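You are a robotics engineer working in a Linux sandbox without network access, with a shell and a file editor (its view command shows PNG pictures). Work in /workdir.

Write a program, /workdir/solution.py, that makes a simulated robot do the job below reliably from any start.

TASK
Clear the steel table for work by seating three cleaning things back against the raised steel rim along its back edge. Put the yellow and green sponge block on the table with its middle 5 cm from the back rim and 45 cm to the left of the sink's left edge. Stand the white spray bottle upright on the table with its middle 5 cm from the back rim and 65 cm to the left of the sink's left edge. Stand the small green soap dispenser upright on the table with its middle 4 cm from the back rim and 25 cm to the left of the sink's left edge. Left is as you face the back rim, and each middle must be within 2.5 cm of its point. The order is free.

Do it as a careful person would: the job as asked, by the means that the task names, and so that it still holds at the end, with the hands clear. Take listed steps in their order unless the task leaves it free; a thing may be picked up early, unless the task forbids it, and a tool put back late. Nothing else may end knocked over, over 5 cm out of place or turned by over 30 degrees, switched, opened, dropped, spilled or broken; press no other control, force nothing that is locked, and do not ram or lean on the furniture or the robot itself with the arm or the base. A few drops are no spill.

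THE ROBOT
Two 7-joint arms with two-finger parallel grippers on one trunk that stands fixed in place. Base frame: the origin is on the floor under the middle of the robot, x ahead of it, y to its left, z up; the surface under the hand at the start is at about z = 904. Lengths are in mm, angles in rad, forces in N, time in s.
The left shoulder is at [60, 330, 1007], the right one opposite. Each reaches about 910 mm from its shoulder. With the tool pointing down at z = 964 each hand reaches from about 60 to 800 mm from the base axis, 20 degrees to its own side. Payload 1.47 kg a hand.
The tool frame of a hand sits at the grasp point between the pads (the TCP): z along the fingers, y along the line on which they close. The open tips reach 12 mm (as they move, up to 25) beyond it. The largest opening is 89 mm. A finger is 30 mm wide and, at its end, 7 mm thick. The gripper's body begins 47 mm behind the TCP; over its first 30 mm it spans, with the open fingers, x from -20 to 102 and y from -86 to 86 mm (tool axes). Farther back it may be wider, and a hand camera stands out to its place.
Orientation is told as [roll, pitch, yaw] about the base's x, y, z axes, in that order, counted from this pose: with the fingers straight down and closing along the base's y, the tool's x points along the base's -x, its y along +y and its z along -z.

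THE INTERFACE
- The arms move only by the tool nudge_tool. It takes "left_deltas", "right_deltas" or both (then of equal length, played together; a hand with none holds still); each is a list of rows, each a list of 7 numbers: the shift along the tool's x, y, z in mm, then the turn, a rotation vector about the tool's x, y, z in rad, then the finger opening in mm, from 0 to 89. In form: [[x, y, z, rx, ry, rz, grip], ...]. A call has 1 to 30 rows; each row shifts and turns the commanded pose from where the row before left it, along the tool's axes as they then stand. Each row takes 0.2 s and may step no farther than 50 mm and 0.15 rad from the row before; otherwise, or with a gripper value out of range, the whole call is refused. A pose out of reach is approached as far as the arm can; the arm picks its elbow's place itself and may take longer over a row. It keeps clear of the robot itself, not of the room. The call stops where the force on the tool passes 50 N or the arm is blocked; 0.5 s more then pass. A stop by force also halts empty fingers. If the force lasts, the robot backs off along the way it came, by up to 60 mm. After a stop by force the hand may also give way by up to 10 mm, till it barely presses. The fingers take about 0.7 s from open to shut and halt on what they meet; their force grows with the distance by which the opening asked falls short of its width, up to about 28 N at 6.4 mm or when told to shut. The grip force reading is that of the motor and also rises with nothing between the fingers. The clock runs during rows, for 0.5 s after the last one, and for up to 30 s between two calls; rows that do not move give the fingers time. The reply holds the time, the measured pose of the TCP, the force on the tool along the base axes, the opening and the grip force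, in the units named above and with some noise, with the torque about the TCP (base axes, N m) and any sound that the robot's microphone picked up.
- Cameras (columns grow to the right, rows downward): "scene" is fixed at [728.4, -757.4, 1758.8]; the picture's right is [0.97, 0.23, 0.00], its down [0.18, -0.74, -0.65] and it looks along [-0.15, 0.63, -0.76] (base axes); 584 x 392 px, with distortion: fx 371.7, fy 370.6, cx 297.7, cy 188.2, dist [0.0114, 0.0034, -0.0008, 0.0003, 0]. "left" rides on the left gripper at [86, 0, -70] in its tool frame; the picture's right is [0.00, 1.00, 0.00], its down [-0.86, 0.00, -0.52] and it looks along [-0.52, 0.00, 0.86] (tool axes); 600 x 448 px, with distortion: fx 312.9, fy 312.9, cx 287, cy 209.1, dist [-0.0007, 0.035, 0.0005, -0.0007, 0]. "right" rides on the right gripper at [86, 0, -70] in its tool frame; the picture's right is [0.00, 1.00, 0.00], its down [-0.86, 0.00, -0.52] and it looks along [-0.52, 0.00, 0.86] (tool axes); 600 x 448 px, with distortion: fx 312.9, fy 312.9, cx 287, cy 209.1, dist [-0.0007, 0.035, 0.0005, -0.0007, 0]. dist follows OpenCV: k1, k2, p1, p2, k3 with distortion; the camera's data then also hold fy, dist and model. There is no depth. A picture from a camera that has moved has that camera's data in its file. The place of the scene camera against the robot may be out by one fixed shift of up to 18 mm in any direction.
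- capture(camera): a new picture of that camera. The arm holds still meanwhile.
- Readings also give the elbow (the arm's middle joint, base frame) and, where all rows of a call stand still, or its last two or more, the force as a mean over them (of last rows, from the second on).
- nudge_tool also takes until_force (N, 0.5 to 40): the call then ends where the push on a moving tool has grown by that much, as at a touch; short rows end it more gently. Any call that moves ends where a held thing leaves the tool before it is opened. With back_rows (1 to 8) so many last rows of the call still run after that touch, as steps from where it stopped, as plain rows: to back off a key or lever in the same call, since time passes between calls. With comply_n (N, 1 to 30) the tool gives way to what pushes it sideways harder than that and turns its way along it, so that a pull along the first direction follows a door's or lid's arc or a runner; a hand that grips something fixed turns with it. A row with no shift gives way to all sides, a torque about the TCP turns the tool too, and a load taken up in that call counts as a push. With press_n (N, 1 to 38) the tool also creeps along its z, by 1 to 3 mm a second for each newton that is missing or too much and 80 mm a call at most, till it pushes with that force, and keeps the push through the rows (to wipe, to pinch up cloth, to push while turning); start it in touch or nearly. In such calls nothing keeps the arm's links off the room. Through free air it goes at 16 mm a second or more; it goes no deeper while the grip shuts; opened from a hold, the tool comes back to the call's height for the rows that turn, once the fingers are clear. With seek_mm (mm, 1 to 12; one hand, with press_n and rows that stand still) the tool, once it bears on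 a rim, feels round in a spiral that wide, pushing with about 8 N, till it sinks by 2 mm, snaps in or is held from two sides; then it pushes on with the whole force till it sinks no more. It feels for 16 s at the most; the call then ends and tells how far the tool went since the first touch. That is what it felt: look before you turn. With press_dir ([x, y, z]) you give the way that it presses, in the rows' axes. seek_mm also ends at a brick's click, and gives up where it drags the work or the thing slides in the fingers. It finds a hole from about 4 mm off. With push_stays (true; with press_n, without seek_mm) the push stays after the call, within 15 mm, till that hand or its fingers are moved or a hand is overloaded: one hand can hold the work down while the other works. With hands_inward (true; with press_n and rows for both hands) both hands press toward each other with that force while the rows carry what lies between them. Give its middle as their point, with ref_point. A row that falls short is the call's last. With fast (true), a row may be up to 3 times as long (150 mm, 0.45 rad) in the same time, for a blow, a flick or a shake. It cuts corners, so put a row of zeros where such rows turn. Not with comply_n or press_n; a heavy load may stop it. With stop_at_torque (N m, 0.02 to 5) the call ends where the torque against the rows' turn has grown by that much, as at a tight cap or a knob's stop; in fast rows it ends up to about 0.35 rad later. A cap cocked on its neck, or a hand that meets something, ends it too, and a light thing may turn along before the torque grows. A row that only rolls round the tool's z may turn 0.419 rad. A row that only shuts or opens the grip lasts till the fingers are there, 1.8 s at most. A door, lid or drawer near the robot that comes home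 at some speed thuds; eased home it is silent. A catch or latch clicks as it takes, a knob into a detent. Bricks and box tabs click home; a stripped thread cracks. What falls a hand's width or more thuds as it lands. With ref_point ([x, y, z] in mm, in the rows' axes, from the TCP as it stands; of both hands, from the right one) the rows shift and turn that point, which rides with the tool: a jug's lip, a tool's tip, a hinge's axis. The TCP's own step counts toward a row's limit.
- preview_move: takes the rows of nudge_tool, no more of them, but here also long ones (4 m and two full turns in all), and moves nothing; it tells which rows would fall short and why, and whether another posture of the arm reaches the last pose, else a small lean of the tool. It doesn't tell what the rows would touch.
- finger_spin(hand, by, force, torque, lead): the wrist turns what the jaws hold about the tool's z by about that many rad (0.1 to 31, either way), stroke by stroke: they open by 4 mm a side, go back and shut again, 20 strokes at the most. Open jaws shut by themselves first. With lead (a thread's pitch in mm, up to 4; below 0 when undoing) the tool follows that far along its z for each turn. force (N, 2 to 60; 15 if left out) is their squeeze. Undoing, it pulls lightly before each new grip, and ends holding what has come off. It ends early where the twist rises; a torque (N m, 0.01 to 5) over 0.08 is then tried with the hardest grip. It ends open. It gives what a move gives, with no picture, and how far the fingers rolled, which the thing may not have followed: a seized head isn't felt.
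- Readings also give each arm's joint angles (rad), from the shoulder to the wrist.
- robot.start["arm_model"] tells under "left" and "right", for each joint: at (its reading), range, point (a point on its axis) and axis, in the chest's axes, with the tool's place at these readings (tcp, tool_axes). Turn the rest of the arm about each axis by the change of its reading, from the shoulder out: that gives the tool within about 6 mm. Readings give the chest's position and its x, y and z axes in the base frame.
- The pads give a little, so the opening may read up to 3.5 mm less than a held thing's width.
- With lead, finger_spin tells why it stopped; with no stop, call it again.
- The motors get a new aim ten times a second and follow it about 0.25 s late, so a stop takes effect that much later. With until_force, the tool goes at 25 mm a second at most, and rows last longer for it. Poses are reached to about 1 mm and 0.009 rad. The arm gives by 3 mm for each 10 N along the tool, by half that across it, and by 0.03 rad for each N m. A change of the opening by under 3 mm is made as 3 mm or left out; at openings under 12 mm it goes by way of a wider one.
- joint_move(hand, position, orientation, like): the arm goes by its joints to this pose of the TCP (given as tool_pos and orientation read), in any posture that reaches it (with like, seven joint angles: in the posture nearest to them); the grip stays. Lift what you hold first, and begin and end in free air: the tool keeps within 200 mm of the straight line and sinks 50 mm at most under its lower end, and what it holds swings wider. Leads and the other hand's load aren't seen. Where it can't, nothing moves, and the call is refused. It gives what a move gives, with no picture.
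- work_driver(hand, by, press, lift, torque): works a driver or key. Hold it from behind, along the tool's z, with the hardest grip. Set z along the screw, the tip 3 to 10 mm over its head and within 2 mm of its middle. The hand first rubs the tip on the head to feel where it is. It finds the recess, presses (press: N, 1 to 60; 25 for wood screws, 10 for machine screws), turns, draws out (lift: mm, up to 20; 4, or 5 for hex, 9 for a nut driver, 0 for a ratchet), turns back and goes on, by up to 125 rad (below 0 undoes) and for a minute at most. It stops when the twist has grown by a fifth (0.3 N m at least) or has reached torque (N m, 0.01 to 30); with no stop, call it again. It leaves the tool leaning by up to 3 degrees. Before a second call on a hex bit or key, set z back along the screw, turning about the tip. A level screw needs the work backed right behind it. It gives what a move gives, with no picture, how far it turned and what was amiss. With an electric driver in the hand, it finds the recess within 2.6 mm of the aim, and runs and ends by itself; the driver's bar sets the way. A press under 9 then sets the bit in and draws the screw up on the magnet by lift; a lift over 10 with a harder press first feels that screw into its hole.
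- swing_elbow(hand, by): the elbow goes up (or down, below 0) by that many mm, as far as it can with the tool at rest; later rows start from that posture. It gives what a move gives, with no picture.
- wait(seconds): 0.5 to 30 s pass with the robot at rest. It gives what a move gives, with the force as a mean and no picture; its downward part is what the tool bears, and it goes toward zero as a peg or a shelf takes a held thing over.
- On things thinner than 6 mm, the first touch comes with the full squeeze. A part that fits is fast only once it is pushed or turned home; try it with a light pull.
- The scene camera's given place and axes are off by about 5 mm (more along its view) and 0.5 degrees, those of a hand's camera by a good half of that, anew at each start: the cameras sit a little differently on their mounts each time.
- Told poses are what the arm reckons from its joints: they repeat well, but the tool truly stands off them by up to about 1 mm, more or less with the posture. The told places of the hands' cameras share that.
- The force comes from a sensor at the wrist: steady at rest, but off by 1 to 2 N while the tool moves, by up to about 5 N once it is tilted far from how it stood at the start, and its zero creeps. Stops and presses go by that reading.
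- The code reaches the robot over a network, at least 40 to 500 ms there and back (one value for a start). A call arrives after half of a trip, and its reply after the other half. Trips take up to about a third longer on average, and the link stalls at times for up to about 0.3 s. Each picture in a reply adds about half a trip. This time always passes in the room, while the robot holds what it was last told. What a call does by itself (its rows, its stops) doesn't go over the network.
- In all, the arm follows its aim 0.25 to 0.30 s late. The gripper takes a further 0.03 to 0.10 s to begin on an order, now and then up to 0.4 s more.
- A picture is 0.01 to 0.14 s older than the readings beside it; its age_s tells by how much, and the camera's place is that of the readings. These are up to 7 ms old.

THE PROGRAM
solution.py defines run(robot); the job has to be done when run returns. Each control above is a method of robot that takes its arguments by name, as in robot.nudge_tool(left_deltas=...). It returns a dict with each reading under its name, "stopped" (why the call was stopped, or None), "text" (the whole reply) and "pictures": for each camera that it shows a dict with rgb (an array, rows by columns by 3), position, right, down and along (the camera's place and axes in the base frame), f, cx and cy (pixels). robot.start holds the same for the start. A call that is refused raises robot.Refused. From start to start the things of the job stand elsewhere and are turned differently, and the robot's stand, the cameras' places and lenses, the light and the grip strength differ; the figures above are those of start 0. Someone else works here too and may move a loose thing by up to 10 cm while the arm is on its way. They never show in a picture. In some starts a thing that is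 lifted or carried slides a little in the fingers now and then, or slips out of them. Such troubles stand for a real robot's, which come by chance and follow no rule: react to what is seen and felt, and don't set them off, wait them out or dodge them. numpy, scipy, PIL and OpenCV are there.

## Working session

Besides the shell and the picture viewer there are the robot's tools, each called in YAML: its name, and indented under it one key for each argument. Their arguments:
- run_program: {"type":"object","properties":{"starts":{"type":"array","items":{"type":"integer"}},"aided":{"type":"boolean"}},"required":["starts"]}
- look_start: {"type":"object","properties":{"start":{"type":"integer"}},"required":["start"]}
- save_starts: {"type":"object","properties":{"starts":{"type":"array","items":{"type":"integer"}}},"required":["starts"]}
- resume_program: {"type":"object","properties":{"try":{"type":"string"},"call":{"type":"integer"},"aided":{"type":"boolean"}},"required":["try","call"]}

Start 0 reads:
clock: 0.0
left_tool_pos: [308.6, 85.4, 1260.6]
left_orientation: [0.0, 0.0, 0.0]
left_force: [0.0, 0.0, 0.0]
left_moment: [0.0, 0.0, 0.0]
left_opening: 88.8
left_finger_force: 0.0
left_joint angles: [0.691, -0.225, 0.065, 1.401, 0.016, 1.963, -2.381]
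left_elbow: [47.0, 335.9, 1304.1]
right_tool_pos: [328.8, -211.7, 1273.7]
right_orientation: [0.002, -0.002, 0.0]
right_force: [0.0, 0.0, 0.0]
right_moment: [0.0, 0.0, 0.0]
right_opening: 88.8
right_finger_force: 0.1
right_joint angles: [1.311, -0.464, -0.506, 1.468, -0.25, 2.072, -2.416]
right_elbow: [60.9, -424.0, 1290.1]
chest position: [-0.1, 0.0, 1006.9]
chest axes: [[1.0, -0.0002, 0.0], [0.0002, 1.0, 0.0], [0.0, 0.0, 1.0]]
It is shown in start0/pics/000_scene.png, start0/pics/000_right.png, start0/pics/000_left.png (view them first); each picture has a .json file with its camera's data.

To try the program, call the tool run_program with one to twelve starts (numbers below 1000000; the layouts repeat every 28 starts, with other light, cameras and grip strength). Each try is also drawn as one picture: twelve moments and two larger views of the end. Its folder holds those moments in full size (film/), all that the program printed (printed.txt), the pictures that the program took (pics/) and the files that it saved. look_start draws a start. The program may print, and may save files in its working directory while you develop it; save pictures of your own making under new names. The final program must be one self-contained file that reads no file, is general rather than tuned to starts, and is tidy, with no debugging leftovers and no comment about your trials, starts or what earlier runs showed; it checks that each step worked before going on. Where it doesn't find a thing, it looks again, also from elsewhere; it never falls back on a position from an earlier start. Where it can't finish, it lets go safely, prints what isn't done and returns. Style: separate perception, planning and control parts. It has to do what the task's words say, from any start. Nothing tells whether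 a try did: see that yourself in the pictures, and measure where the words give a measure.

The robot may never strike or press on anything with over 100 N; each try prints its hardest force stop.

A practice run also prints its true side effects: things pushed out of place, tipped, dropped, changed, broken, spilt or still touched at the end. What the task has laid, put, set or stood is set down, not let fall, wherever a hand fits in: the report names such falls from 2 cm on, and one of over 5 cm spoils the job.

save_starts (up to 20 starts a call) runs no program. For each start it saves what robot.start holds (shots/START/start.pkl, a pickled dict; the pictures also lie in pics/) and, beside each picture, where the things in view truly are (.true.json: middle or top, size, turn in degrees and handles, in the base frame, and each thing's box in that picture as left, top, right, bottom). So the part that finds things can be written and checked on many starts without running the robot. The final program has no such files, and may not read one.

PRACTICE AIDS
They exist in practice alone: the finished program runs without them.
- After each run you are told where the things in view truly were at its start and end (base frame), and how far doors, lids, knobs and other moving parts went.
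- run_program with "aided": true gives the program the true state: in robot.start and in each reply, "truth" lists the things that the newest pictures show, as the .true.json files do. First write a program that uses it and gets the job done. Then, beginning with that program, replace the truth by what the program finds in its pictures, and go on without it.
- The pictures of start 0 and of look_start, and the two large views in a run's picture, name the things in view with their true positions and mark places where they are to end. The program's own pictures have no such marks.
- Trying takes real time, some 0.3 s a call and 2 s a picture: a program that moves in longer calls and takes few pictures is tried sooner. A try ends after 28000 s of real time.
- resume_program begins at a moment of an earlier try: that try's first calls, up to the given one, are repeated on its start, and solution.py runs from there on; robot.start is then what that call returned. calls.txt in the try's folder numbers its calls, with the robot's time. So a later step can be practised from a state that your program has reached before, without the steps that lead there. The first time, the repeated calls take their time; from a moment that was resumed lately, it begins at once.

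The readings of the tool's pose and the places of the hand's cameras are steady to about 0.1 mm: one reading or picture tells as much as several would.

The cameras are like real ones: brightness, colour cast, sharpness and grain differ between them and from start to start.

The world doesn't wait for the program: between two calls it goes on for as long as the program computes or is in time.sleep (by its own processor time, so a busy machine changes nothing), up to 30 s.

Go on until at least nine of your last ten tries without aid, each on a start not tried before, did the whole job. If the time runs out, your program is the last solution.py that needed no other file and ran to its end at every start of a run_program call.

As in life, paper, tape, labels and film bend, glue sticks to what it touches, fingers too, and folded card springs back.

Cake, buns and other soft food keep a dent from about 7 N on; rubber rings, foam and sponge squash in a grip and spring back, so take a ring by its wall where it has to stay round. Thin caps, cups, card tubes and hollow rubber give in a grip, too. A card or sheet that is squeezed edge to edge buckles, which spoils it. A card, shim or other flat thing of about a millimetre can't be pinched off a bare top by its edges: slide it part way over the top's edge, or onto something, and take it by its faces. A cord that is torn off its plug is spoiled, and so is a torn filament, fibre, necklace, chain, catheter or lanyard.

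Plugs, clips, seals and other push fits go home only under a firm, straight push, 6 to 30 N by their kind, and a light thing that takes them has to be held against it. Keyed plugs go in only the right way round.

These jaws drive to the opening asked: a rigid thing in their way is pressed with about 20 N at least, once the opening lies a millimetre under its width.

```bash
cd /workdir; ls -laR . | head -50; cat start0/pics/*.json; nproc; python3 -V; pip list 2>/dev/null
```

```text
.:
total 16
drwxr-xr-x  4 agent agent 4096 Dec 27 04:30 .
drwxr-xr-x 22 root  root  4096 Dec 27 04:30 ..
drwxr-xr-x  2 agent agent 4096 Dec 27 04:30 pics
drwxr-xr-x  3 agent agent 4096 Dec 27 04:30 start0

./pics:
total 8
drwxr-xr-x 2 agent agent 4096 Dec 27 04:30 .
drwxr-xr-x 4 agent agent 4096 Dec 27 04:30 ..

./start0:
total 12
drwxr-xr-x 3 agent agent 4096 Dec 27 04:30 .
drwxr-xr-x 4 agent agent 4096 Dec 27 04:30 ..
drwxr-xr-x 2 agent agent 4096 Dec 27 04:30 pics

./start0/pics:
total 864
drwxr-xr-x 2 agent agent   4096 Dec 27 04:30 .
drwxr-xr-x 3 agent agent   4096 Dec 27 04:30 ..
-rw-r--r-- 1 agent agent    268 Jan  1  1970 000_left.json
-rw-r--r-- 1 agent agent 275345 Jan  1  1970 000_left.png
-rw-r--r-- 1 agent agent    272 Jan  1  1970 000_right.json
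-rw-r--r-- 1 agent agent 307793 Jan  1  1970 000_right.png
-rw-r--r-- 1 agent agent    273 Jan  1  1970 000_scene.json
-rw-r--r-- 1 agent agent 270768 Jan  1  1970 000_scene.png
{"position": [222.3, 85.9, 1330.6], "right": [-0.0009, 1.0, 0.0005], "down": [0.8554, 0.0005, 0.518], "along": [0.518, 0.0009, -0.8554], "f": 312.9, "cx": 287.0, "cy": 209.1, "fy": 312.9, "dist": [-0.0007, 0.035, 0.0005, -0.0007, 0], "model": "radial", "age_s": 0.045}{"position": [241.9, -211.6, 1344.9], "right": [-0.0022, 1.0, 0.0018], "down": [0.8547, 0.0009, 0.5191], "along": [0.5191, 0.0027, -0.8547], "f": 312.9, "cx": 287.0, "cy": 209.1, "fy": 312.9, "dist": [-0.0007, 0.035, 0.0005, -0.0007, 0], "model": "radial", "age_s": 0.047}{"position": [728.4, -757.4, 1758.8], "right": [0.9731, 0.2306, 0.0], "down": [0.1756, -0.7411, -0.648], "along": [-0.1494, 0.6306, -0.7616], "f": 371.7, "cx": 297.7, "cy": 188.2, "fy": 370.6, "dist": [0.0114, 0.0034, -0.0008, 0.0003, 0], "model": "radial", "age_s": 0.034}2
Python 3.13.15
```

View /workdir/start0/pics/000_scene.png

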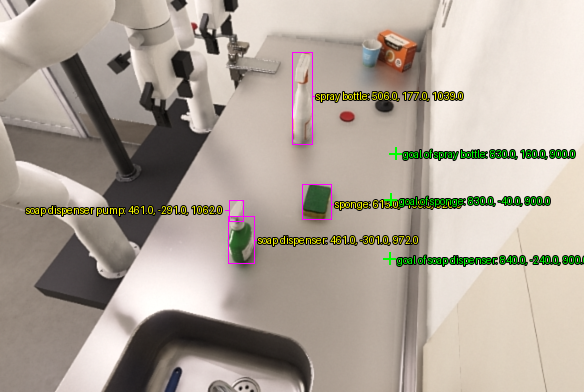

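View /workdir/start0/pics/000_right.png

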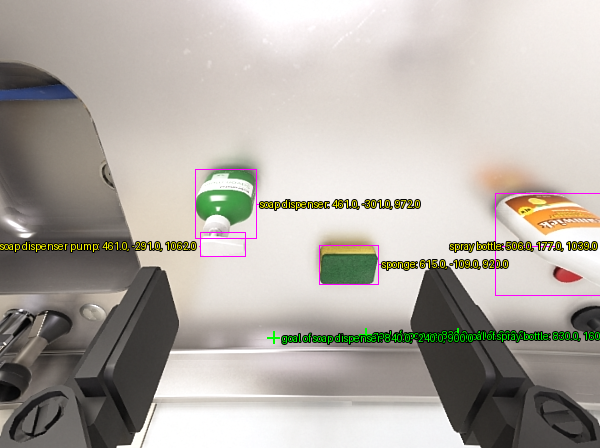

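View /workdir/start0/pics/000_left.png

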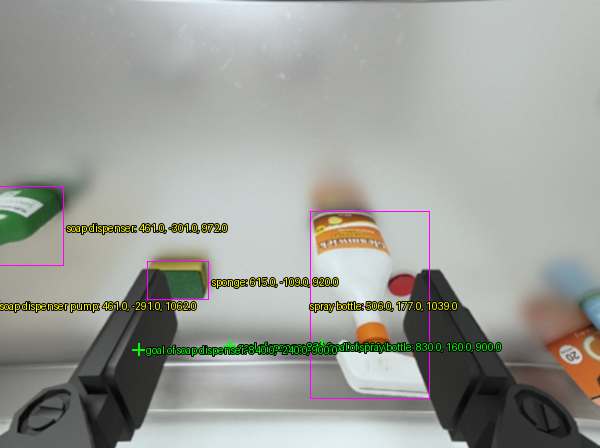

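save_starts:
  starts: [0,1,2,3,4,5,6,7,8,9,10,11,12,13,14,15,16,17,18,19]

```text
shots/0: start.pkl, pics/000_scene.true.json, pics/000_right.true.json, pics/000_left.true.json
shots/1: start.pkl, pics/000_scene.true.json, pics/000_right.true.json, pics/000_left.true.json
shots/2: start.pkl, pics/000_scene.true.json, pics/000_right.true.json, pics/000_left.true.json
shots/3: start.pkl, pics/000_scene.true.json, pics/000_right.true.json, pics/000_left.true.json
shots/4: start.pkl, pics/000_scene.true.json, pics/000_right.true.json, pics/000_left.true.json
shots/5: start.pkl, pics/000_scene.true.json, pics/000_right.true.json, pics/000_left.true.json
shots/6: start.pkl, pics/000_scene.true.json, pics/000_right.true.json, pics/000_left.true.json
shots/7: start.pkl, pics/000_scene.true.json, pics/000_right.true.json, pics/000_left.true.json
shots/8: start.pkl, pics/000_scene.true.json, pics/000_right.true.json, pics/000_left.true.json
shots/9: start.pkl, pics/000_scene.true.json, pics/000_right.true.json, pics/000_left.true.json
shots/10: start.pkl, pics/000_scene.true.json, pics/000_right.true.json, pics/000_left.true.json
shots/11: start.pkl, pics/000_scene.true.json, pics/000_right.true.json, pics/000_left.true.json
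shots/12: start.pkl, pics/000_scene.true.json, pics/000_right.true.json, pics/000_left.true.json
shots/13: start.pkl, pics/000_scene.true.json, pics/000_right.true.json, pics/000_left.true.json
shots/14: start.pkl, pics/000_scene.true.json, pics/000_right.true.json, pics/000_left.true.json
shots/15: start.pkl, pics/000_scene.true.json, pics/000_right.true.json, pics/000_left.true.json
shots/16: start.pkl, pics/000_scene.true.json, pics/000_right.true.json, pics/000_left.true.json
shots/17: start.pkl, pics/000_scene.true.json, pics/000_right.true.json, pics/000_left.true.json
shots/18: start.pkl, pics/000_scene.true.json, pics/000_right.true.json, pics/000_left.true.json
shots/19: start.pkl, pics/000_scene.true.json, pics/000_right.true.json, pics/000_left.true.json
```

save_starts:
  starts: [20,21,22,23,24,25,26,27]

```text
shots/20: start.pkl, pics/000_scene.true.json, pics/000_right.true.json, pics/000_left.true.json
shots/21: start.pkl, pics/000_scene.true.json, pics/000_right.true.json, pics/000_left.true.json
shots/22: start.pkl, pics/000_scene.true.json, pics/000_right.true.json, pics/000_left.true.json
shots/23: start.pkl, pics/000_scene.true.json, pics/000_right.true.json, pics/000_left.true.json
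shots/24: start.pkl, pics/000_scene.true.json, pics/000_right.true.json, pics/000_left.true.json
shots/25: start.pkl, pics/000_scene.true.json, pics/000_right.true.json, pics/000_left.true.json
shots/26: start.pkl, pics/000_scene.true.json, pics/000_right.true.json, pics/000_left.true.json
shots/27: start.pkl, pics/000_scene.true.json, pics/000_right.true.json, pics/000_left.true.json
```

```bash
cd /workdir; cat > summ.py <<'E'
import json,pickle,sys
for s in range(28):
    d=pickle.load(open(f'shots/{s}/start.pkl','rb'))
    t={}
    for c in ['scene','left','right']:
        for x in json.load(open(f'shots/{s}/pics/000_{c}.true.json'))['things']: t[x['name']]=x
    print(s,'L',d['left_tool_pos'],'R',d['right_tool_pos'],'cam',d['scene']['position'] if 'scene' in d else d['pictures']['scene']['position'], d['chest position'])
    for n,x in t.items():
        print('    ',n,{k:v for k,v in x.items() if k not in('name','box','moves','axis','shut_open','tilt')})
E
python3 summ.py; python3 -c "
import pickle
d=pickle.load(open('shots/0/start.pkl','rb'));print(d.keys())"
```

```text
0 L [308.6, 85.4, 1260.6] R [328.8, -211.7, 1273.7] cam [ 728.4 -757.4 1758.8] [-0.1, 0.0, 1006.9]
     sponge {'centre': [615.0, -109.0, 920.0], 'corners': [[645.0, -154.0, 907.0], [645.0, -64.0, 907.0], [585.0, -64.0, 907.0], [585.0, -154.0, 933.0]], 'top_z': 936.0}
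     steel table top {'top': [540.0, -20.0, 904.0], 'size': [880.0, 620.0], 'yaw': -90.0}
     spray bottle {'centre': [506.0, 177.0, 1039.0], 'size': [111.0, 58.0, 270.0], 'yaw': -90.0, 'foot_top_z': [904.0, 1174.0]}
     soap dispenser {'centre': [461.0, -301.0, 972.0], 'size': [78.0, 50.0, 137.0], 'yaw': -90.0, 'foot_top_z': [904.0, 1041.0]}
     soap dispenser pump {'centre': [461.0, -291.0, 1062.0], 'handles': [[461.0, -301.0, 1069.0]], 'now': -0.0}
1 L [342.7, 189.5, 1184.6] R [366.0, -139.5, 1176.5] cam [ 717.  -763.1 2222.8] [-0.1, -0.1, 1006.8]
     sponge {'centre': [355.0, 91.0, 920.0], 'corners': [[385.0, 46.0, 907.0], [385.0, 136.0, 907.0], [325.0, 136.0, 907.0], [325.0, 46.0, 933.0]], 'top_z': 936.0}
     steel table top {'top': [490.0, 30.0, 904.0], 'size': [880.0, 620.0], 'yaw': -90.0}
     spray bottle {'centre': [202.0, 271.0, 1039.0], 'size': [111.0, 58.0, 270.0], 'yaw': -90.0, 'foot_top_z': [904.0, 1174.0]}
     soap dispenser {'centre': [233.0, -33.0, 972.0], 'size': [78.0, 50.0, 137.0], 'yaw': -90.0, 'foot_top_z': [904.0, 1041.0]}
     soap dispenser pump {'centre': [233.0, -23.0, 1062.0], 'handles': [[233.0, -33.0, 1069.0]], 'now': -0.0}
     red jar lid {'centre': [398.0, 418.0, 907.0], 'size': [53.0, 53.0, 7.0], 'yaw': -90.0, 'foot_top_z': [904.0, 911.0]}
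2 L [340.2, 195.2, 1250.3] R [471.8, -640.6, 1177.8] cam [ 433.5 -881.6 1826.8] [0.0, 0.0, 1007.0]
     sponge {'centre': [783.0, -123.0, 920.0], 'corners': [[813.0, -168.0, 907.0], [813.0, -78.0, 907.0], [753.0, -78.0, 907.0], [753.0, -168.0, 933.0]], 'top_z': 936.0}
     steel table top {'top': [590.0, 130.0, 904.0], 'size': [880.0, 620.0], 'yaw': -90.0}
     spray bottle {'centre': [640.0, 240.0, 1039.0], 'size': [111.0, 58.0, 270.0], 'yaw': -90.0, 'foot_top_z': [904.0, 1174.0]}
     soap dispenser {'centre': [497.0, 32.0, 972.0], 'size': [78.0, 50.0, 137.0], 'yaw': -90.0, 'foot_top_z': [904.0, 1041.0]}
     soap bottle cap {'centre': [545.0, -780.0, 1156.0], 'size': [30.0, 30.0, 29.0], 'yaw': -78.0, 'foot_top_z': [1142.0, 1171.0]}
     soap bottle flip lid {'centre': [552.0, -815.0, 1165.0], 'handles': [[555.0, -829.0, 1168.0]], 'pivot': [548.0, -797.0, 1162.0], 'now': 152.0}
     dish soap bottle {'centre': [545.0, -780.0, 1029.0], 'size': [103.0, 59.0, 250.0], 'yaw': -78.0, 'foot_top_z': [904.0, 1154.0]}
     tap spout {'centre': [732.0, -564.0, 1200.0], 'handles': [[632.0, -515.0, 1169.0]], 'pivot': [814.0, -603.0, 904.0], 'now': 0.0}
     soap dispenser pump {'centre': [497.0, 42.0, 1062.0], 'handles': [[497.0, 32.0, 1069.0]], 'now': -0.0}
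     spray bottle trigger {'centre': [640.0, 277.0, 1129.0], 'handles': [[640.0, 284.0, 1124.0]], 'pivot': [640.0, 273.0, 1152.0], 'now': -0.0}
     tap lever {'centre': [747.0, -555.0, 1003.0], 'handles': [[747.0, -541.0, 1003.0]], 'pivot': [750.0, -589.0, 1003.0], 'now': 0.0}
     tap temperature knob {'centre': [758.0, -603.0, 1003.0], 'handles': [[757.0, -603.0, 1003.0]], 'pivot': [814.0, -603.0, 1003.0], 'now': -0.0}
     sink overflow tube {'centre': [827.0, -543.0, 971.0], 'size': [69.0, 69.0, 135.0], 'yaw': -76.0, 'foot_top_z': [904.0, 1039.0]}
3 L [313.2, 235.5, 1262.4] R [320.5, 6.0, 1195.1] cam [ 583.6 -720.  2189.9] [-0.0, 0.0, 1006.9]
     sponge {'centre': [258.0, 418.0, 920.0], 'corners': [[288.0, 373.0, 907.0], [288.0, 463.0, 907.0], [228.0, 463.0, 907.0], [228.0, 373.0, 933.0]], 'top_z': 936.0}
     steel table top {'top': [490.0, 130.0, 904.0], 'size': [880.0, 620.0], 'yaw': -90.0}
     spray bottle {'centre': [446.0, 463.0, 1039.0], 'size': [111.0, 58.0, 270.0], 'yaw': -90.0, 'foot_top_z': [904.0, 1174.0]}
     soap dispenser {'centre': [534.0, 19.0, 972.0], 'size': [78.0, 50.0, 137.0], 'yaw': -90.0, 'foot_top_z': [904.0, 1041.0]}
     soap dispenser pump {'centre': [534.0, 29.0, 1062.0], 'handles': [[534.0, 19.0, 1069.0]], 'now': -0.0}
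     spray bottle trigger {'centre': [446.0, 500.0, 1129.0], 'handles': [[446.0, 507.0, 1124.0]], 'pivot': [446.0, 496.0, 1152.0], 'now': -0.0}
4 L [373.5, 116.2, 1217.3] R [345.9, -183.3, 1261.5] cam [ 726.6 -857.1 1620.2] [0.0, 0.1, 1007.1]
     sponge {'centre': [542.0, 3.0, 920.0], 'corners': [[572.0, -42.0, 907.0], [572.0, 48.0, 907.0], [512.0, 48.0, 907.0], [512.0, -42.0, 933.0]], 'top_z': 936.0}
     steel table top {'top': [540.0, -20.0, 904.0], 'size': [880.0, 620.0], 'yaw': -90.0}
     spray bottle {'centre': [722.0, 152.0, 1039.0], 'size': [111.0, 58.0, 270.0], 'yaw': -90.0, 'foot_top_z': [904.0, 1174.0]}
     soap dispenser {'centre': [627.0, -228.0, 972.0], 'size': [78.0, 50.0, 137.0], 'yaw': -90.0, 'foot_top_z': [904.0, 1041.0]}
     soap dispenser pump {'centre': [627.0, -218.0, 1062.0], 'handles': [[627.0, -228.0, 1069.0]], 'now': -0.0}
     red jar lid {'centre': [621.0, 300.0, 907.0], 'size': [53.0, 53.0, 7.0], 'yaw': -90.0, 'foot_top_z': [904.0, 911.0]}
5 L [316.5, 46.1, 1188.9] R [317.0, -228.9, 1212.6] cam [ 636.5 -835.6 1720.5] [0.0, 0.2, 1007.0]
     sponge {'centre': [553.0, -418.0, 920.0], 'corners': [[583.0, -463.0, 907.0], [583.0, -373.0, 907.0], [523.0, -373.0, 907.0], [523.0, -463.0, 933.0]], 'top_z': 936.0}
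     steel table top {'top': [590.0, -20.0, 904.0], 'size': [880.0, 620.0], 'yaw': -90.0}
     spray bottle {'centre': [614.0, -50.0, 1039.0], 'size': [111.0, 58.0, 270.0], 'yaw': -90.0, 'foot_top_z': [904.0, 1174.0]}
     soap dispenser {'centre': [316.0, -456.0, 972.0], 'size': [78.0, 50.0, 137.0], 'yaw': -90.0, 'foot_top_z': [904.0, 1041.0]}
     soap dispenser pump {'centre': [316.0, -446.0, 1062.0], 'handles': [[316.0, -456.0, 1069.0]], 'now': -0.0}
     red jar lid {'centre': [498.0, 133.0, 907.0], 'size': [53.0, 53.0, 7.0], 'yaw': -90.0, 'foot_top_z': [904.0, 911.0]}
6 L [261.1, 184.7, 1279.4] R [318.4, -37.2, 1230.4] cam [ 646.  -416.4 1873. ] [-0.0, 0.1, 1007.0]
     sponge {'centre': [706.0, 148.0, 920.0], 'corners': [[736.0, 103.0, 907.0], [736.0, 193.0, 907.0], [676.0, 193.0, 907.0], [676.0, 103.0, 933.0]], 'top_z': 936.0}
     steel table top {'top': [490.0, 230.0, 904.0], 'size': [880.0, 620.0], 'yaw': -90.0}
     spray bottle {'centre': [396.0, 442.0, 1039.0], 'size': [111.0, 58.0, 270.0], 'yaw': -90.0, 'foot_top_z': [904.0, 1174.0]}
     soap dispenser {'centre': [331.0, -15.0, 972.0], 'size': [78.0, 50.0, 137.0], 'yaw': -90.0, 'foot_top_z': [904.0, 1041.0]}
     soap dispenser pump {'centre': [331.0, -5.0, 1062.0], 'handles': [[331.0, -15.0, 1069.0]], 'now': -0.0}
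     spray bottle trigger {'centre': [396.0, 479.0, 1129.0], 'handles': [[396.0, 486.0, 1124.0]], 'pivot': [396.0, 475.0, 1152.0], 'now': -0.0}
7 L [363.2, 146.4, 1198.9] R [347.8, -180.2, 1272.3] cam [ 568.6 -773.3 1781.8] [-0.1, -0.0, 1007.0]
     sponge {'centre': [188.0, -62.0, 920.0], 'corners': [[218.0, -107.0, 907.0], [218.0, -17.0, 907.0], [158.0, -17.0, 907.0], [158.0, -107.0, 933.0]], 'top_z': 936.0}
     steel table top {'top': [490.0, 30.0, 904.0], 'size': [880.0, 620.0], 'yaw': -90.0}
     spray bottle {'centre': [631.0, 228.0, 1039.0], 'size': [111.0, 58.0, 270.0], 'yaw': -90.0, 'foot_top_z': [904.0, 1174.0]}
     soap dispenser {'centre': [569.0, -280.0, 972.0], 'size': [78.0, 50.0, 137.0], 'yaw': -90.0, 'foot_top_z': [904.0, 1041.0]}
     spray bottle trigger {'centre': [631.0, 265.0, 1129.0], 'handles': [[631.0, 272.0, 1124.0]], 'pivot': [631.0, 261.0, 1152.0], 'now': -0.0}
     red jar lid {'centre': [398.0, 264.0, 907.0], 'size': [53.0, 53.0, 7.0], 'yaw': -90.0, 'foot_top_z': [904.0, 911.0]}
     soap dispenser pump {'centre': [569.0, -270.0, 1062.0], 'handles': [[569.0, -280.0, 1069.0]], 'now': -0.0}
8 L [301.3, 108.7, 1257.9] R [327.7, -213.9, 1261.0] cam [ 486.4 -949.8 1611.5] [-0.0, -0.1, 1006.9]
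     sponge {'centre': [360.0, 94.0, 920.0], 'corners': [[390.0, 49.0, 907.0], [390.0, 139.0, 907.0], [330.0, 139.0, 907.0], [330.0, 49.0, 933.0]], 'top_z': 936.0}
     steel table top {'top': [490.0, -70.0, 904.0], 'size': [880.0, 620.0], 'yaw': -90.0}
     spray bottle {'centre': [653.0, 151.0, 1039.0], 'size': [111.0, 58.0, 270.0], 'yaw': -90.0, 'foot_top_z': [904.0, 1174.0]}
     soap dispenser {'centre': [652.0, -432.0, 972.0], 'size': [78.0, 50.0, 137.0], 'yaw': -90.0, 'foot_top_z': [904.0, 1041.0]}
     spray bottle trigger {'centre': [653.0, 188.0, 1129.0], 'handles': [[653.0, 195.0, 1124.0]], 'pivot': [653.0, 184.0, 1152.0], 'now': -0.0}
     red jar lid {'centre': [470.0, 250.0, 907.0], 'size': [53.0, 53.0, 7.0], 'yaw': -90.0, 'foot_top_z': [904.0, 911.0]}
     soap dispenser pump {'centre': [652.0, -422.0, 1062.0], 'handles': [[652.0, -432.0, 1069.0]], 'now': -0.0}
9 L [378.8, 99.6, 1178.6] R [338.8, -196.0, 1170.5] cam [ 663.2 -720.  1799. ] [0.1, 0.1, 1007.0]
     sponge {'centre': [216.0, -155.0, 920.0], 'corners': [[246.0, -200.0, 907.0], [246.0, -110.0, 907.0], [186.0, -110.0, 907.0], [186.0, -200.0, 933.0]], 'top_z': 936.0}
     steel table top {'top': [490.0, 30.0, 904.0], 'size': [880.0, 620.0], 'yaw': -90.0}
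     spray bottle {'centre': [248.0, 177.0, 1039.0], 'size': [111.0, 58.0, 270.0], 'yaw': -90.0, 'foot_top_z': [904.0, 1174.0]}
     soap dispenser {'centre': [462.0, -251.0, 972.0], 'size': [78.0, 50.0, 137.0], 'yaw': -90.0, 'foot_top_z': [904.0, 1041.0]}
     soap dispenser pump {'centre': [462.0, -241.0, 1062.0], 'handles': [[462.0, -251.0, 1069.0]], 'now': -0.0}
     spray bottle trigger {'centre': [248.0, 214.0, 1129.0], 'handles': [[248.0, 221.0, 1124.0]], 'pivot': [248.0, 210.0, 1152.0], 'now': -0.0}
     red jar lid {'centre': [398.0, 307.0, 907.0], 'size': [53.0, 53.0, 7.0], 'yaw': -90.0, 'foot_top_z': [904.0, 911.0]}
10 L [313.7, 66.1, 1248.2] R [320.0, -225.3, 1265.3] cam [ 509.6 -961.6 2158.1] [-0.2, -0.2, 1006.9]
     sponge {'centre': [478.0, -80.0, 920.0], 'corners': [[508.0, -125.0, 907.0], [508.0, -35.0, 907.0], [448.0, -35.0, 907.0], [448.0, -125.0, 933.0]], 'top_z': 936.0}
     steel table top {'top': [590.0, -70.0, 904.0], 'size': [880.0, 620.0], 'yaw': -90.0}
     spray bottle {'centre': [404.0, 165.0, 1039.0], 'size': [111.0, 58.0, 270.0], 'yaw': -90.0, 'foot_top_z': [904.0, 1174.0]}
     soap dispenser {'centre': [835.0, -356.0, 972.0], 'size': [78.0, 50.0, 137.0], 'yaw': -90.0, 'foot_top_z': [904.0, 1041.0]}
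     spray bottle trigger {'centre': [404.0, 202.0, 1129.0], 'handles': [[404.0, 209.0, 1124.0]], 'pivot': [404.0, 198.0, 1152.0], 'now': -0.0}
11 L [307.1, 91.0, 1262.9] R [409.3, -278.5, 1178.0] cam [  672.8 -1107.1  1959.5] [0.2, 0.1, 1007.0]
     sponge {'centre': [391.0, -171.0, 920.0], 'corners': [[421.0, -216.0, 907.0], [421.0, -126.0, 907.0], [361.0, -126.0, 907.0], [361.0, -216.0, 933.0]], 'top_z': 936.0}
     steel table top {'top': [490.0, -70.0, 904.0], 'size': [880.0, 620.0], 'yaw': -90.0}
     spray bottle {'centre': [462.0, 206.0, 1039.0], 'size': [111.0, 58.0, 270.0], 'yaw': -90.0, 'foot_top_z': [904.0, 1174.0]}
     soap dispenser {'centre': [527.0, -198.0, 972.0], 'size': [78.0, 50.0, 137.0], 'yaw': -90.0, 'foot_top_z': [904.0, 1041.0]}
     soap dispenser pump {'centre': [527.0, -188.0, 1062.0], 'handles': [[527.0, -198.0, 1069.0]], 'now': -0.0}
12 L [369.9, 128.6, 1188.8] R [327.1, -330.1, 1189.3] cam [ 769.4 -861.1 2171.4] [0.1, 0.1, 1006.9]
     sponge {'centre': [311.0, 4.0, 920.0], 'corners': [[341.0, -41.0, 907.0], [341.0, 49.0, 907.0], [281.0, 49.0, 907.0], [281.0, -41.0, 933.0]], 'top_z': 936.0}
     steel table top {'top': [540.0, -20.0, 904.0], 'size': [880.0, 620.0], 'yaw': -90.0}
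     spray bottle {'centre': [400.0, 356.0, 1039.0], 'size': [111.0, 58.0, 270.0], 'yaw': -90.0, 'foot_top_z': [904.0, 1174.0]}
     soap dispenser {'centre': [411.0, -174.0, 972.0], 'size': [78.0, 50.0, 137.0], 'yaw': -90.0, 'foot_top_z': [904.0, 1041.0]}
     soap dispenser pump {'centre': [411.0, -164.0, 1062.0], 'handles': [[411.0, -174.0, 1069.0]], 'now': -0.0}
     red jar lid {'centre': [319.0, 300.0, 907.0], 'size': [53.0, 53.0, 7.0], 'yaw': -90.0, 'foot_top_z': [904.0, 911.0]}
13 L [345.1, 183.8, 1172.8] R [376.6, -105.9, 1235.8] cam [ 578.   680.5 1908. ] [0.1, -0.1, 1007.0]
     sponge {'centre': [442.0, -45.0, 920.0], 'corners': [[472.0, -90.0, 907.0], [472.0, 0.0, 907.0], [412.0, 0.0, 907.0], [412.0, -90.0, 933.0]], 'top_z': 936.0}
     steel table top {'top': [540.0, 80.0, 904.0], 'size': [880.0, 620.0], 'yaw': -90.0}
     spray bottle {'centre': [532.0, 379.0, 1039.0], 'size': [111.0, 58.0, 270.0], 'yaw': -90.0, 'foot_top_z': [904.0, 1174.0]}
     soap dispenser {'centre': [532.0, -298.0, 972.0], 'size': [78.0, 50.0, 137.0], 'yaw': -90.0, 'foot_top_z': [904.0, 1041.0]}
     soap dispenser pump {'centre': [532.0, -288.0, 1062.0], 'handles': [[532.0, -298.0, 1069.0]], 'now': -0.0}
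     spray bottle trigger {'centre': [532.0, 416.0, 1129.0], 'handles': [[532.0, 423.0, 1124.0]], 'pivot': [532.0, 412.0, 1152.0], 'now': -0.0}
     red jar lid {'centre': [448.0, 327.0, 907.0], 'size': [53.0, 53.0, 7.0], 'yaw': -90.0, 'foot_top_z': [904.0, 911.0]}
14 L [384.7, 435.2, 1251.3] R [319.1, -23.4, 1150.5] cam [ 136.5 -518.2 1746.7] [0.0, -0.1, 1007.0]
     sponge {'centre': [304.0, 72.0, 920.0], 'corners': [[334.0, 27.0, 907.0], [334.0, 117.0, 907.0], [274.0, 117.0, 907.0], [274.0, 27.0, 933.0]], 'top_z': 936.0}
     steel table top {'top': [490.0, 230.0, 904.0], 'size': [880.0, 620.0], 'yaw': -90.0}
     spray bottle {'centre': [303.0, 621.0, 1039.0], 'size': [111.0, 58.0, 270.0], 'yaw': -90.0, 'foot_top_z': [904.0, 1174.0]}
     soap dispenser {'centre': [329.0, -76.0, 972.0], 'size': [78.0, 50.0, 137.0], 'yaw': -90.0, 'foot_top_z': [904.0, 1041.0]}
     soap dispenser pump {'centre': [329.0, -66.0, 1062.0], 'handles': [[329.0, -76.0, 1069.0]], 'now': -0.0}
     red jar lid {'centre': [202.0, 550.0, 907.0], 'size': [53.0, 53.0, 7.0], 'yaw': -90.0, 'foot_top_z': [904.0, 911.0]}
15 L [370.0, 127.6, 1225.2] R [346.4, -182.5, 1267.9] cam [ 794.8  603.2 1853.8] [0.1, 0.0, 1007.1]
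     sponge {'centre': [756.0, -153.0, 920.0], 'corners': [[786.0, -198.0, 907.0], [786.0, -108.0, 907.0], [726.0, -108.0, 907.0], [726.0, -198.0, 933.0]], 'top_z': 936.0}
     steel table top {'top': [590.0, -20.0, 904.0], 'size': [880.0, 620.0], 'yaw': -90.0}
     spray bottle {'centre': [434.0, 0.0, 1039.0], 'size': [111.0, 58.0, 270.0], 'yaw': -90.0, 'foot_top_z': [904.0, 1174.0]}
     soap dispenser {'centre': [464.0, -442.0, 972.0], 'size': [78.0, 50.0, 137.0], 'yaw': -90.0, 'foot_top_z': [904.0, 1041.0]}
     spray bottle trigger {'centre': [434.0, 37.0, 1129.0], 'handles': [[434.0, 44.0, 1124.0]], 'pivot': [434.0, 33.0, 1152.0], 'now': -0.0}
     red jar lid {'centre': [498.0, 141.0, 907.0], 'size': [53.0, 53.0, 7.0], 'yaw': -90.0, 'foot_top_z': [904.0, 911.0]}
     soap dispenser pump {'centre': [464.0, -432.0, 1062.0], 'handles': [[464.0, -442.0, 1069.0]], 'now': -0.0}
16 L [354.8, 165.7, 1247.4] R [356.5, -162.4, 1176.4] cam [  449.6 -1178.9  1876.2] [0.1, 0.2, 1006.9]
     sponge {'centre': [497.0, 27.0, 920.0], 'corners': [[527.0, -18.0, 907.0], [527.0, 72.0, 907.0], [467.0, 72.0, 907.0], [467.0, -18.0, 933.0]], 'top_z': 936.0}
     steel table top {'top': [490.0, -70.0, 904.0], 'size': [880.0, 620.0], 'yaw': -90.0}
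     spray bottle {'centre': [513.0, 162.0, 1039.0], 'size': [111.0, 58.0, 270.0], 'yaw': -90.0, 'foot_top_z': [904.0, 1174.0]}
     soap dispenser {'centre': [425.0, -114.0, 972.0], 'size': [78.0, 50.0, 137.0], 'yaw': -90.0, 'foot_top_z': [904.0, 1041.0]}
     soap dispenser pump {'centre': [425.0, -104.0, 1062.0], 'handles': [[425.0, -114.0, 1069.0]], 'now': -0.0}
     spray bottle trigger {'centre': [513.0, 199.0, 1129.0], 'handles': [[513.0, 206.0, 1124.0]], 'pivot': [513.0, 195.0, 1152.0], 'now': -0.0}
     red jar lid {'centre': [280.0, 250.0, 907.0], 'size': [53.0, 53.0, 7.0], 'yaw': -90.0, 'foot_top_z': [904.0, 911.0]}
17 L [368.9, 131.0, 1213.7] R [315.4, -232.2, 1273.0] cam [ 160.1 -801.2 1683. ] [0.1, -0.1, 1006.9]
     sponge {'centre': [559.0, -76.0, 920.0], 'corners': [[589.0, -121.0, 907.0], [589.0, -31.0, 907.0], [529.0, -31.0, 907.0], [529.0, -121.0, 933.0]], 'top_z': 936.0}
     steel table top {'top': [490.0, -20.0, 904.0], 'size': [880.0, 620.0], 'yaw': -90.0}
     spray bottle {'centre': [559.0, 93.0, 1039.0], 'size': [111.0, 58.0, 270.0], 'yaw': -90.0, 'foot_top_z': [904.0, 1174.0]}
     soap dispenser {'centre': [418.0, -447.0, 972.0], 'size': [78.0, 50.0, 137.0], 'yaw': -90.0, 'foot_top_z': [904.0, 1041.0]}
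     spray bottle trigger {'centre': [559.0, 130.0, 1129.0], 'handles': [[559.0, 137.0, 1124.0]], 'pivot': [559.0, 126.0, 1152.0], 'now': -0.0}
     red jar lid {'centre': [398.0, 143.0, 907.0], 'size': [53.0, 53.0, 7.0], 'yaw': -90.0, 'foot_top_z': [904.0, 911.0]}
     soap dispenser pump {'centre': [418.0, -437.0, 1062.0], 'handles': [[418.0, -447.0, 1069.0]], 'now': -0.0}
18 L [307.3, 90.0, 1242.9] R [347.3, -181.6, 1258.7] cam [ 631.7 -823.6 1776. ] [0.1, -0.2, 1007.0]
     sponge {'centre': [442.0, -176.0, 920.0], 'corners': [[472.0, -221.0, 907.0], [472.0, -131.0, 907.0], [412.0, -131.0, 907.0], [412.0, -221.0, 933.0]], 'top_z': 936.0}
     steel table top {'top': [540.0, -70.0, 904.0], 'size': [880.0, 620.0], 'yaw': -90.0}
     spray bottle {'centre': [396.0, 73.0, 1039.0], 'size': [111.0, 58.0, 270.0], 'yaw': -90.0, 'foot_top_z': [904.0, 1174.0]}
     soap dispenser {'centre': [592.0, -298.0, 972.0], 'size': [78.0, 50.0, 137.0], 'yaw': -90.0, 'foot_top_z': [904.0, 1041.0]}
     spray bottle trigger {'centre': [396.0, 109.0, 1129.0], 'handles': [[396.0, 116.0, 1124.0]], 'pivot': [396.0, 105.0, 1152.0], 'now': -0.0}
     soap dispenser pump {'centre': [592.0, -288.0, 1062.0], 'handles': [[592.0, -298.0, 1069.0]], 'now': -0.0}
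     red jar lid {'centre': [384.0, 250.0, 907.0], 'size': [53.0, 53.0, 7.0], 'yaw': -90.0, 'foot_top_z': [904.0, 911.0]}
19 L [321.5, 332.5, 1202.3] R [319.0, 28.6, 1149.9] cam [-234.   871.5 1732.2] [0.1, -0.1, 1007.0]
     sponge {'centre': [220.0, 163.0, 920.0], 'corners': [[250.0, 118.0, 907.0], [250.0, 208.0, 907.0], [190.0, 208.0, 907.0], [190.0, 118.0, 933.0]], 'top_z': 936.0}
     steel table top {'top': [490.0, 330.0, 904.0], 'size': [880.0, 620.0], 'yaw': -90.0}
     spray bottle {'centre': [281.0, 572.0, 1039.0], 'size': [111.0, 58.0, 270.0], 'yaw': -90.0, 'foot_top_z': [904.0, 1174.0]}
     soap dispenser {'centre': [354.0, 80.0, 972.0], 'size': [78.0, 50.0, 137.0], 'yaw': -90.0, 'foot_top_z': [904.0, 1041.0]}
     soap dispenser pump {'centre': [354.0, 90.0, 1062.0], 'handles': [[354.0, 80.0, 1069.0]], 'now': -0.0}
     spray bottle trigger {'centre': [281.0, 608.0, 1129.0], 'handles': [[281.0, 615.0, 1124.0]], 'pivot': [281.0, 604.0, 1152.0], 'now': -0.0}
     red jar lid {'centre': [398.0, 512.0, 907.0], 'size': [53.0, 53.0, 7.0], 'yaw': -90.0, 'foot_top_z': [904.0, 911.0]}
20 L [347.8, 180.2, 1177.1] R [316.3, -49.6, 1260.8] cam [ 600.4 -554.6 1878.5] [-0.0, 0.1, 1007.1]
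     sponge {'centre': [227.0, 142.0, 920.0], 'corners': [[257.0, 97.0, 907.0], [257.0, 187.0, 907.0], [197.0, 187.0, 907.0], [197.0, 97.0, 933.0]], 'top_z': 936.0}
     steel table top {'top': [490.0, 130.0, 904.0], 'size': [880.0, 620.0], 'yaw': -90.0}
     spray bottle {'centre': [466.0, 172.0, 1039.0], 'size': [111.0, 58.0, 270.0], 'yaw': -90.0, 'foot_top_z': [904.0, 1174.0]}
     soap dispenser {'centre': [325.0, -63.0, 972.0], 'size': [78.0, 50.0, 137.0], 'yaw': -90.0, 'foot_top_z': [904.0, 1041.0]}
     spray bottle trigger {'centre': [466.0, 209.0, 1129.0], 'handles': [[466.0, 216.0, 1124.0]], 'pivot': [466.0, 205.0, 1152.0], 'now': -0.0}
     soap dispenser pump {'centre': [325.0, -53.0, 1062.0], 'handles': [[325.0, -63.0, 1069.0]], 'now': -0.0}
     red jar lid {'centre': [329.0, 450.0, 907.0], 'size': [53.0, 53.0, 7.0], 'yaw': -90.0, 'foot_top_z': [904.0, 911.0]}
21 L [363.5, 145.3, 1195.7] R [285.7, -143.8, 1273.6] cam [ 548.5 -664.6 1909.4] [0.2, 0.0, 1006.9]
     sponge {'centre': [601.0, -54.0, 920.0], 'corners': [[631.0, -99.0, 907.0], [631.0, -9.0, 907.0], [571.0, -9.0, 907.0], [571.0, -99.0, 933.0]], 'top_z': 936.0}
     steel table top {'top': [490.0, -70.0, 904.0], 'size': [880.0, 620.0], 'yaw': -90.0}
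     spray bottle {'centre': [576.0, 369.0, 1039.0], 'size': [111.0, 58.0, 270.0], 'yaw': -90.0, 'foot_top_z': [904.0, 1174.0]}
     soap dispenser {'centre': [367.0, -80.0, 972.0], 'size': [78.0, 50.0, 137.0], 'yaw': -90.0, 'foot_top_z': [904.0, 1041.0]}
     soap dispenser pump {'centre': [367.0, -70.0, 1062.0], 'handles': [[367.0, -80.0, 1069.0]], 'now': -0.0}
     spray bottle trigger {'centre': [576.0, 405.0, 1129.0], 'handles': [[576.0, 412.0, 1124.0]], 'pivot': [576.0, 401.0, 1152.0], 'now': -0.0}
     red jar lid {'centre': [398.0, 421.0, 907.0], 'size': [53.0, 53.0, 7.0], 'yaw': -90.0, 'foot_top_z': [904.0, 911.0]}
22 L [382.5, 83.8, 1176.5] R [316.3, -230.7, 1226.4] cam [ 266.6 -693.9 1867.6] [-0.0, 0.1, 1007.0]
     sponge {'centre': [428.0, -172.0, 920.0], 'corners': [[458.0, -217.0, 907.0], [458.0, -127.0, 907.0], [398.0, -127.0, 907.0], [398.0, -217.0, 933.0]], 'top_z': 936.0}
     steel table top {'top': [590.0, -70.0, 904.0], 'size': [880.0, 620.0], 'yaw': -90.0}
     spray bottle {'centre': [493.0, 76.0, 1039.0], 'size': [111.0, 58.0, 270.0], 'yaw': -90.0, 'foot_top_z': [904.0, 1174.0]}
     soap dispenser {'centre': [522.0, -216.0, 972.0], 'size': [78.0, 50.0, 137.0], 'yaw': -90.0, 'foot_top_z': [904.0, 1041.0]}
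     spray bottle trigger {'centre': [493.0, 113.0, 1129.0], 'handles': [[493.0, 120.0, 1124.0]], 'pivot': [493.0, 109.0, 1152.0], 'now': -0.0}
     soap dispenser pump {'centre': [522.0, -206.0, 1062.0], 'handles': [[522.0, -216.0, 1069.0]], 'now': -0.0}
     red jar lid {'centre': [304.0, 250.0, 907.0], 'size': [53.0, 53.0, 7.0], 'yaw': -90.0, 'foot_top_z': [904.0, 911.0]}
23 L [367.5, 135.2, 1219.8] R [355.5, -163.7, 1228.1] cam [ 457.9 -939.4 1651. ] [0.1, 0.1, 1007.1]
     sponge {'centre': [316.0, 136.0, 920.0], 'corners': [[346.0, 91.0, 907.0], [346.0, 181.0, 907.0], [286.0, 181.0, 907.0], [286.0, 91.0, 933.0]], 'top_z': 936.0}
     steel table top {'top': [490.0, -70.0, 904.0], 'size': [880.0, 620.0], 'yaw': -90.0}
     spray bottle {'centre': [499.0, 349.0, 1039.0], 'size': [111.0, 58.0, 270.0], 'yaw': -90.0, 'foot_top_z': [904.0, 1174.0]}
     soap dispenser {'centre': [291.0, -182.0, 972.0], 'size': [78.0, 50.0, 137.0], 'yaw': -90.0, 'foot_top_z': [904.0, 1041.0]}
     soap dispenser pump {'centre': [291.0, -172.0, 1062.0], 'handles': [[291.0, -182.0, 1069.0]], 'now': -0.0}
     spray bottle trigger {'centre': [499.0, 386.0, 1129.0], 'handles': [[499.0, 393.0, 1124.0]], 'pivot': [499.0, 382.0, 1152.0], 'now': -0.0}
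     red jar lid {'centre': [398.0, 285.0, 907.0], 'size': [53.0, 53.0, 7.0], 'yaw': -90.0, 'foot_top_z': [904.0, 911.0]}
24 L [319.6, 31.4, 1149.5] R [335.0, -202.2, 1226.3] cam [ 352.6  606.1 1862.1] [0.1, 0.0, 1006.8]
     sponge {'centre': [442.0, -296.0, 920.0], 'corners': [[472.0, -341.0, 907.0], [472.0, -251.0, 907.0], [412.0, -251.0, 907.0], [412.0, -341.0, 933.0]], 'top_z': 936.0}
     steel table top {'top': [490.0, -70.0, 904.0], 'size': [880.0, 620.0], 'yaw': -90.0}
     spray bottle {'centre': [618.0, -37.0, 1039.0], 'size': [111.0, 58.0, 270.0], 'yaw': -90.0, 'foot_top_z': [904.0, 1174.0]}
     soap dispenser {'centre': [703.0, -259.0, 972.0], 'size': [78.0, 50.0, 137.0], 'yaw': -90.0, 'foot_top_z': [904.0, 1041.0]}
     spray bottle trigger {'centre': [618.0, 0.0, 1129.0], 'handles': [[618.0, 7.0, 1124.0]], 'pivot': [618.0, -4.0, 1152.0], 'now': -0.0}
     red jar lid {'centre': [446.0, 250.0, 907.0], 'size': [53.0, 53.0, 7.0], 'yaw': -90.0, 'foot_top_z': [904.0, 911.0]}
     soap dispenser pump {'centre': [703.0, -249.0, 1062.0], 'handles': [[703.0, -259.0, 1069.0]], 'now': -0.0}
25 L [349.5, 176.2, 1231.0] R [296.3, -122.0, 1277.1] cam [ 720.  -755.3 1624. ] [-0.1, 0.0, 1007.1]
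     sponge {'centre': [598.0, -69.0, 920.0], 'corners': [[628.0, -114.0, 907.0], [628.0, -24.0, 907.0], [568.0, -24.0, 907.0], [568.0, -114.0, 933.0]], 'top_z': 936.0}
     steel table top {'top': [540.0, 80.0, 904.0], 'size': [880.0, 620.0], 'yaw': -90.0}
     spray bottle {'centre': [677.0, 110.0, 1039.0], 'size': [111.0, 58.0, 270.0], 'yaw': -90.0, 'foot_top_z': [904.0, 1174.0]}
     soap dispenser {'centre': [322.0, -75.0, 972.0], 'size': [78.0, 50.0, 137.0], 'yaw': -90.0, 'foot_top_z': [904.0, 1041.0]}
     soap dispenser pump {'centre': [322.0, -65.0, 1062.0], 'handles': [[322.0, -75.0, 1069.0]], 'now': -0.0}
     spray bottle trigger {'centre': [677.0, 147.0, 1129.0], 'handles': [[677.0, 154.0, 1124.0]], 'pivot': [677.0, 143.0, 1152.0], 'now': -0.0}
     red jar lid {'centre': [448.0, 349.0, 907.0], 'size': [53.0, 53.0, 7.0], 'yaw': -90.0, 'foot_top_z': [904.0, 911.0]}
26 L [303.4, 103.6, 1275.2] R [349.0, -176.9, 1177.0] cam [ 224.   612.7 1850.9] [0.1, -0.0, 1007.1]
     sponge {'centre': [558.0, 37.0, 920.0], 'corners': [[588.0, -8.0, 907.0], [588.0, 82.0, 907.0], [528.0, 82.0, 907.0], [528.0, -8.0, 933.0]], 'top_z': 936.0}
     steel table top {'top': [490.0, -20.0, 904.0], 'size': [880.0, 620.0], 'yaw': -90.0}
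     spray bottle {'centre': [449.0, -58.0, 1039.0], 'size': [111.0, 58.0, 270.0], 'yaw': -90.0, 'foot_top_z': [904.0, 1174.0]}
     soap dispenser {'centre': [425.0, -209.0, 972.0], 'size': [78.0, 50.0, 137.0], 'yaw': -90.0, 'foot_top_z': [904.0, 1041.0]}
     soap dispenser pump {'centre': [425.0, -199.0, 1062.0], 'handles': [[425.0, -209.0, 1069.0]], 'now': -0.0}
     spray bottle trigger {'centre': [449.0, -21.0, 1129.0], 'handles': [[449.0, -14.0, 1124.0]], 'pivot': [449.0, -25.0, 1152.0], 'now': -0.0}
     red jar lid {'centre': [333.0, 300.0, 907.0], 'size': [53.0, 53.0, 7.0], 'yaw': -90.0, 'foot_top_z': [904.0, 911.0]}
27 L [363.5, 145.4, 1228.5] R [282.4, -149.9, 1277.8] cam [ 341.  -973.6 1592.6] [0.0, 0.1, 1007.0]
     sponge {'centre': [311.0, 182.0, 920.0], 'corners': [[341.0, 137.0, 907.0], [341.0, 227.0, 907.0], [281.0, 227.0, 907.0], [281.0, 137.0, 933.0]], 'top_z': 936.0}
     steel table top {'top': [490.0, -70.0, 904.0], 'size': [880.0, 620.0], 'yaw': -90.0}
     spray bottle {'centre': [546.0, 222.0, 1039.0], 'size': [111.0, 58.0, 270.0], 'yaw': -90.0, 'foot_top_z': [904.0, 1174.0]}
     soap dispenser {'centre': [314.0, -401.0, 972.0], 'size': [78.0, 50.0, 137.0], 'yaw': -90.0, 'foot_top_z': [904.0, 1041.0]}
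     spray bottle trigger {'centre': [546.0, 259.0, 1129.0], 'handles': [[546.0, 266.0, 1124.0]], 'pivot': [546.0, 255.0, 1152.0], 'now': -0.0}
     soap dispenser pump {'centre': [314.0, -391.0, 1062.0], 'handles': [[314.0, -401.0, 1069.0]], 'now': -0.0}
     red jar lid {'centre': [398.0, 369.0, 907.0], 'size': [53.0, 53.0, 7.0], 'yaw': -90.0, 'foot_top_z': [904.0, 911.0]}
dict_keys(['stopped', 'text', 'clock', 'left_tool_pos', 'left_orientation', 'left_force', 'left_moment', 'left_opening', 'left_finger_force', 'left_joint angles', 'left_elbow', 'right_tool_pos', 'right_orientation', 'right_force', 'right_moment', 'right_opening', 'right_finger_force', 'right_joint angles', 'right_elbow', 'chest position', 'chest axes', 'pictures', 'arm_model'])
```

```bash
cd /workdir; cat > mont.py <<'E'
import sys,cv2,numpy as np
def montage(files,out,cols=3,labels=None,scale=1):
    ims=[cv2.imread(f) if isinstance(f,str) else f for f in files]
    ims=[cv2.resize(i,None,fx=scale,fy=scale,interpolation=cv2.INTER_AREA if scale<1 else cv2.INTER_CUBIC) for i in ims]
    h=max(i.shape[0] for i in ims);w=max(i.shape[1] for i in ims)
    rows=(len(ims)+cols-1)//cols
    M=np.zeros((rows*h,cols*w,3),np.uint8)
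    for k,i in enumerate(ims):
        i=i.copy()
        if labels: cv2.putText(i,str(labels[k]),(5,20),0,0.7,(0,0,255),2)
        M[k//cols*h:k//cols*h+i.shape[0],k%cols*w:k%cols*w+i.shape[1]]=i
    cv2.imwrite(out,M)
E
mkdir -p v; python3 -c "
from mont import *
for j,r in enumerate([range(0,9),range(9,18),range(18,28)]):
    r=list(r)[:9]
    montage([f'shots/{s}/pics/000_scene.png' for s in r],f'v/scene{j}.png',3,r)
"
```

```text
(no output)
```

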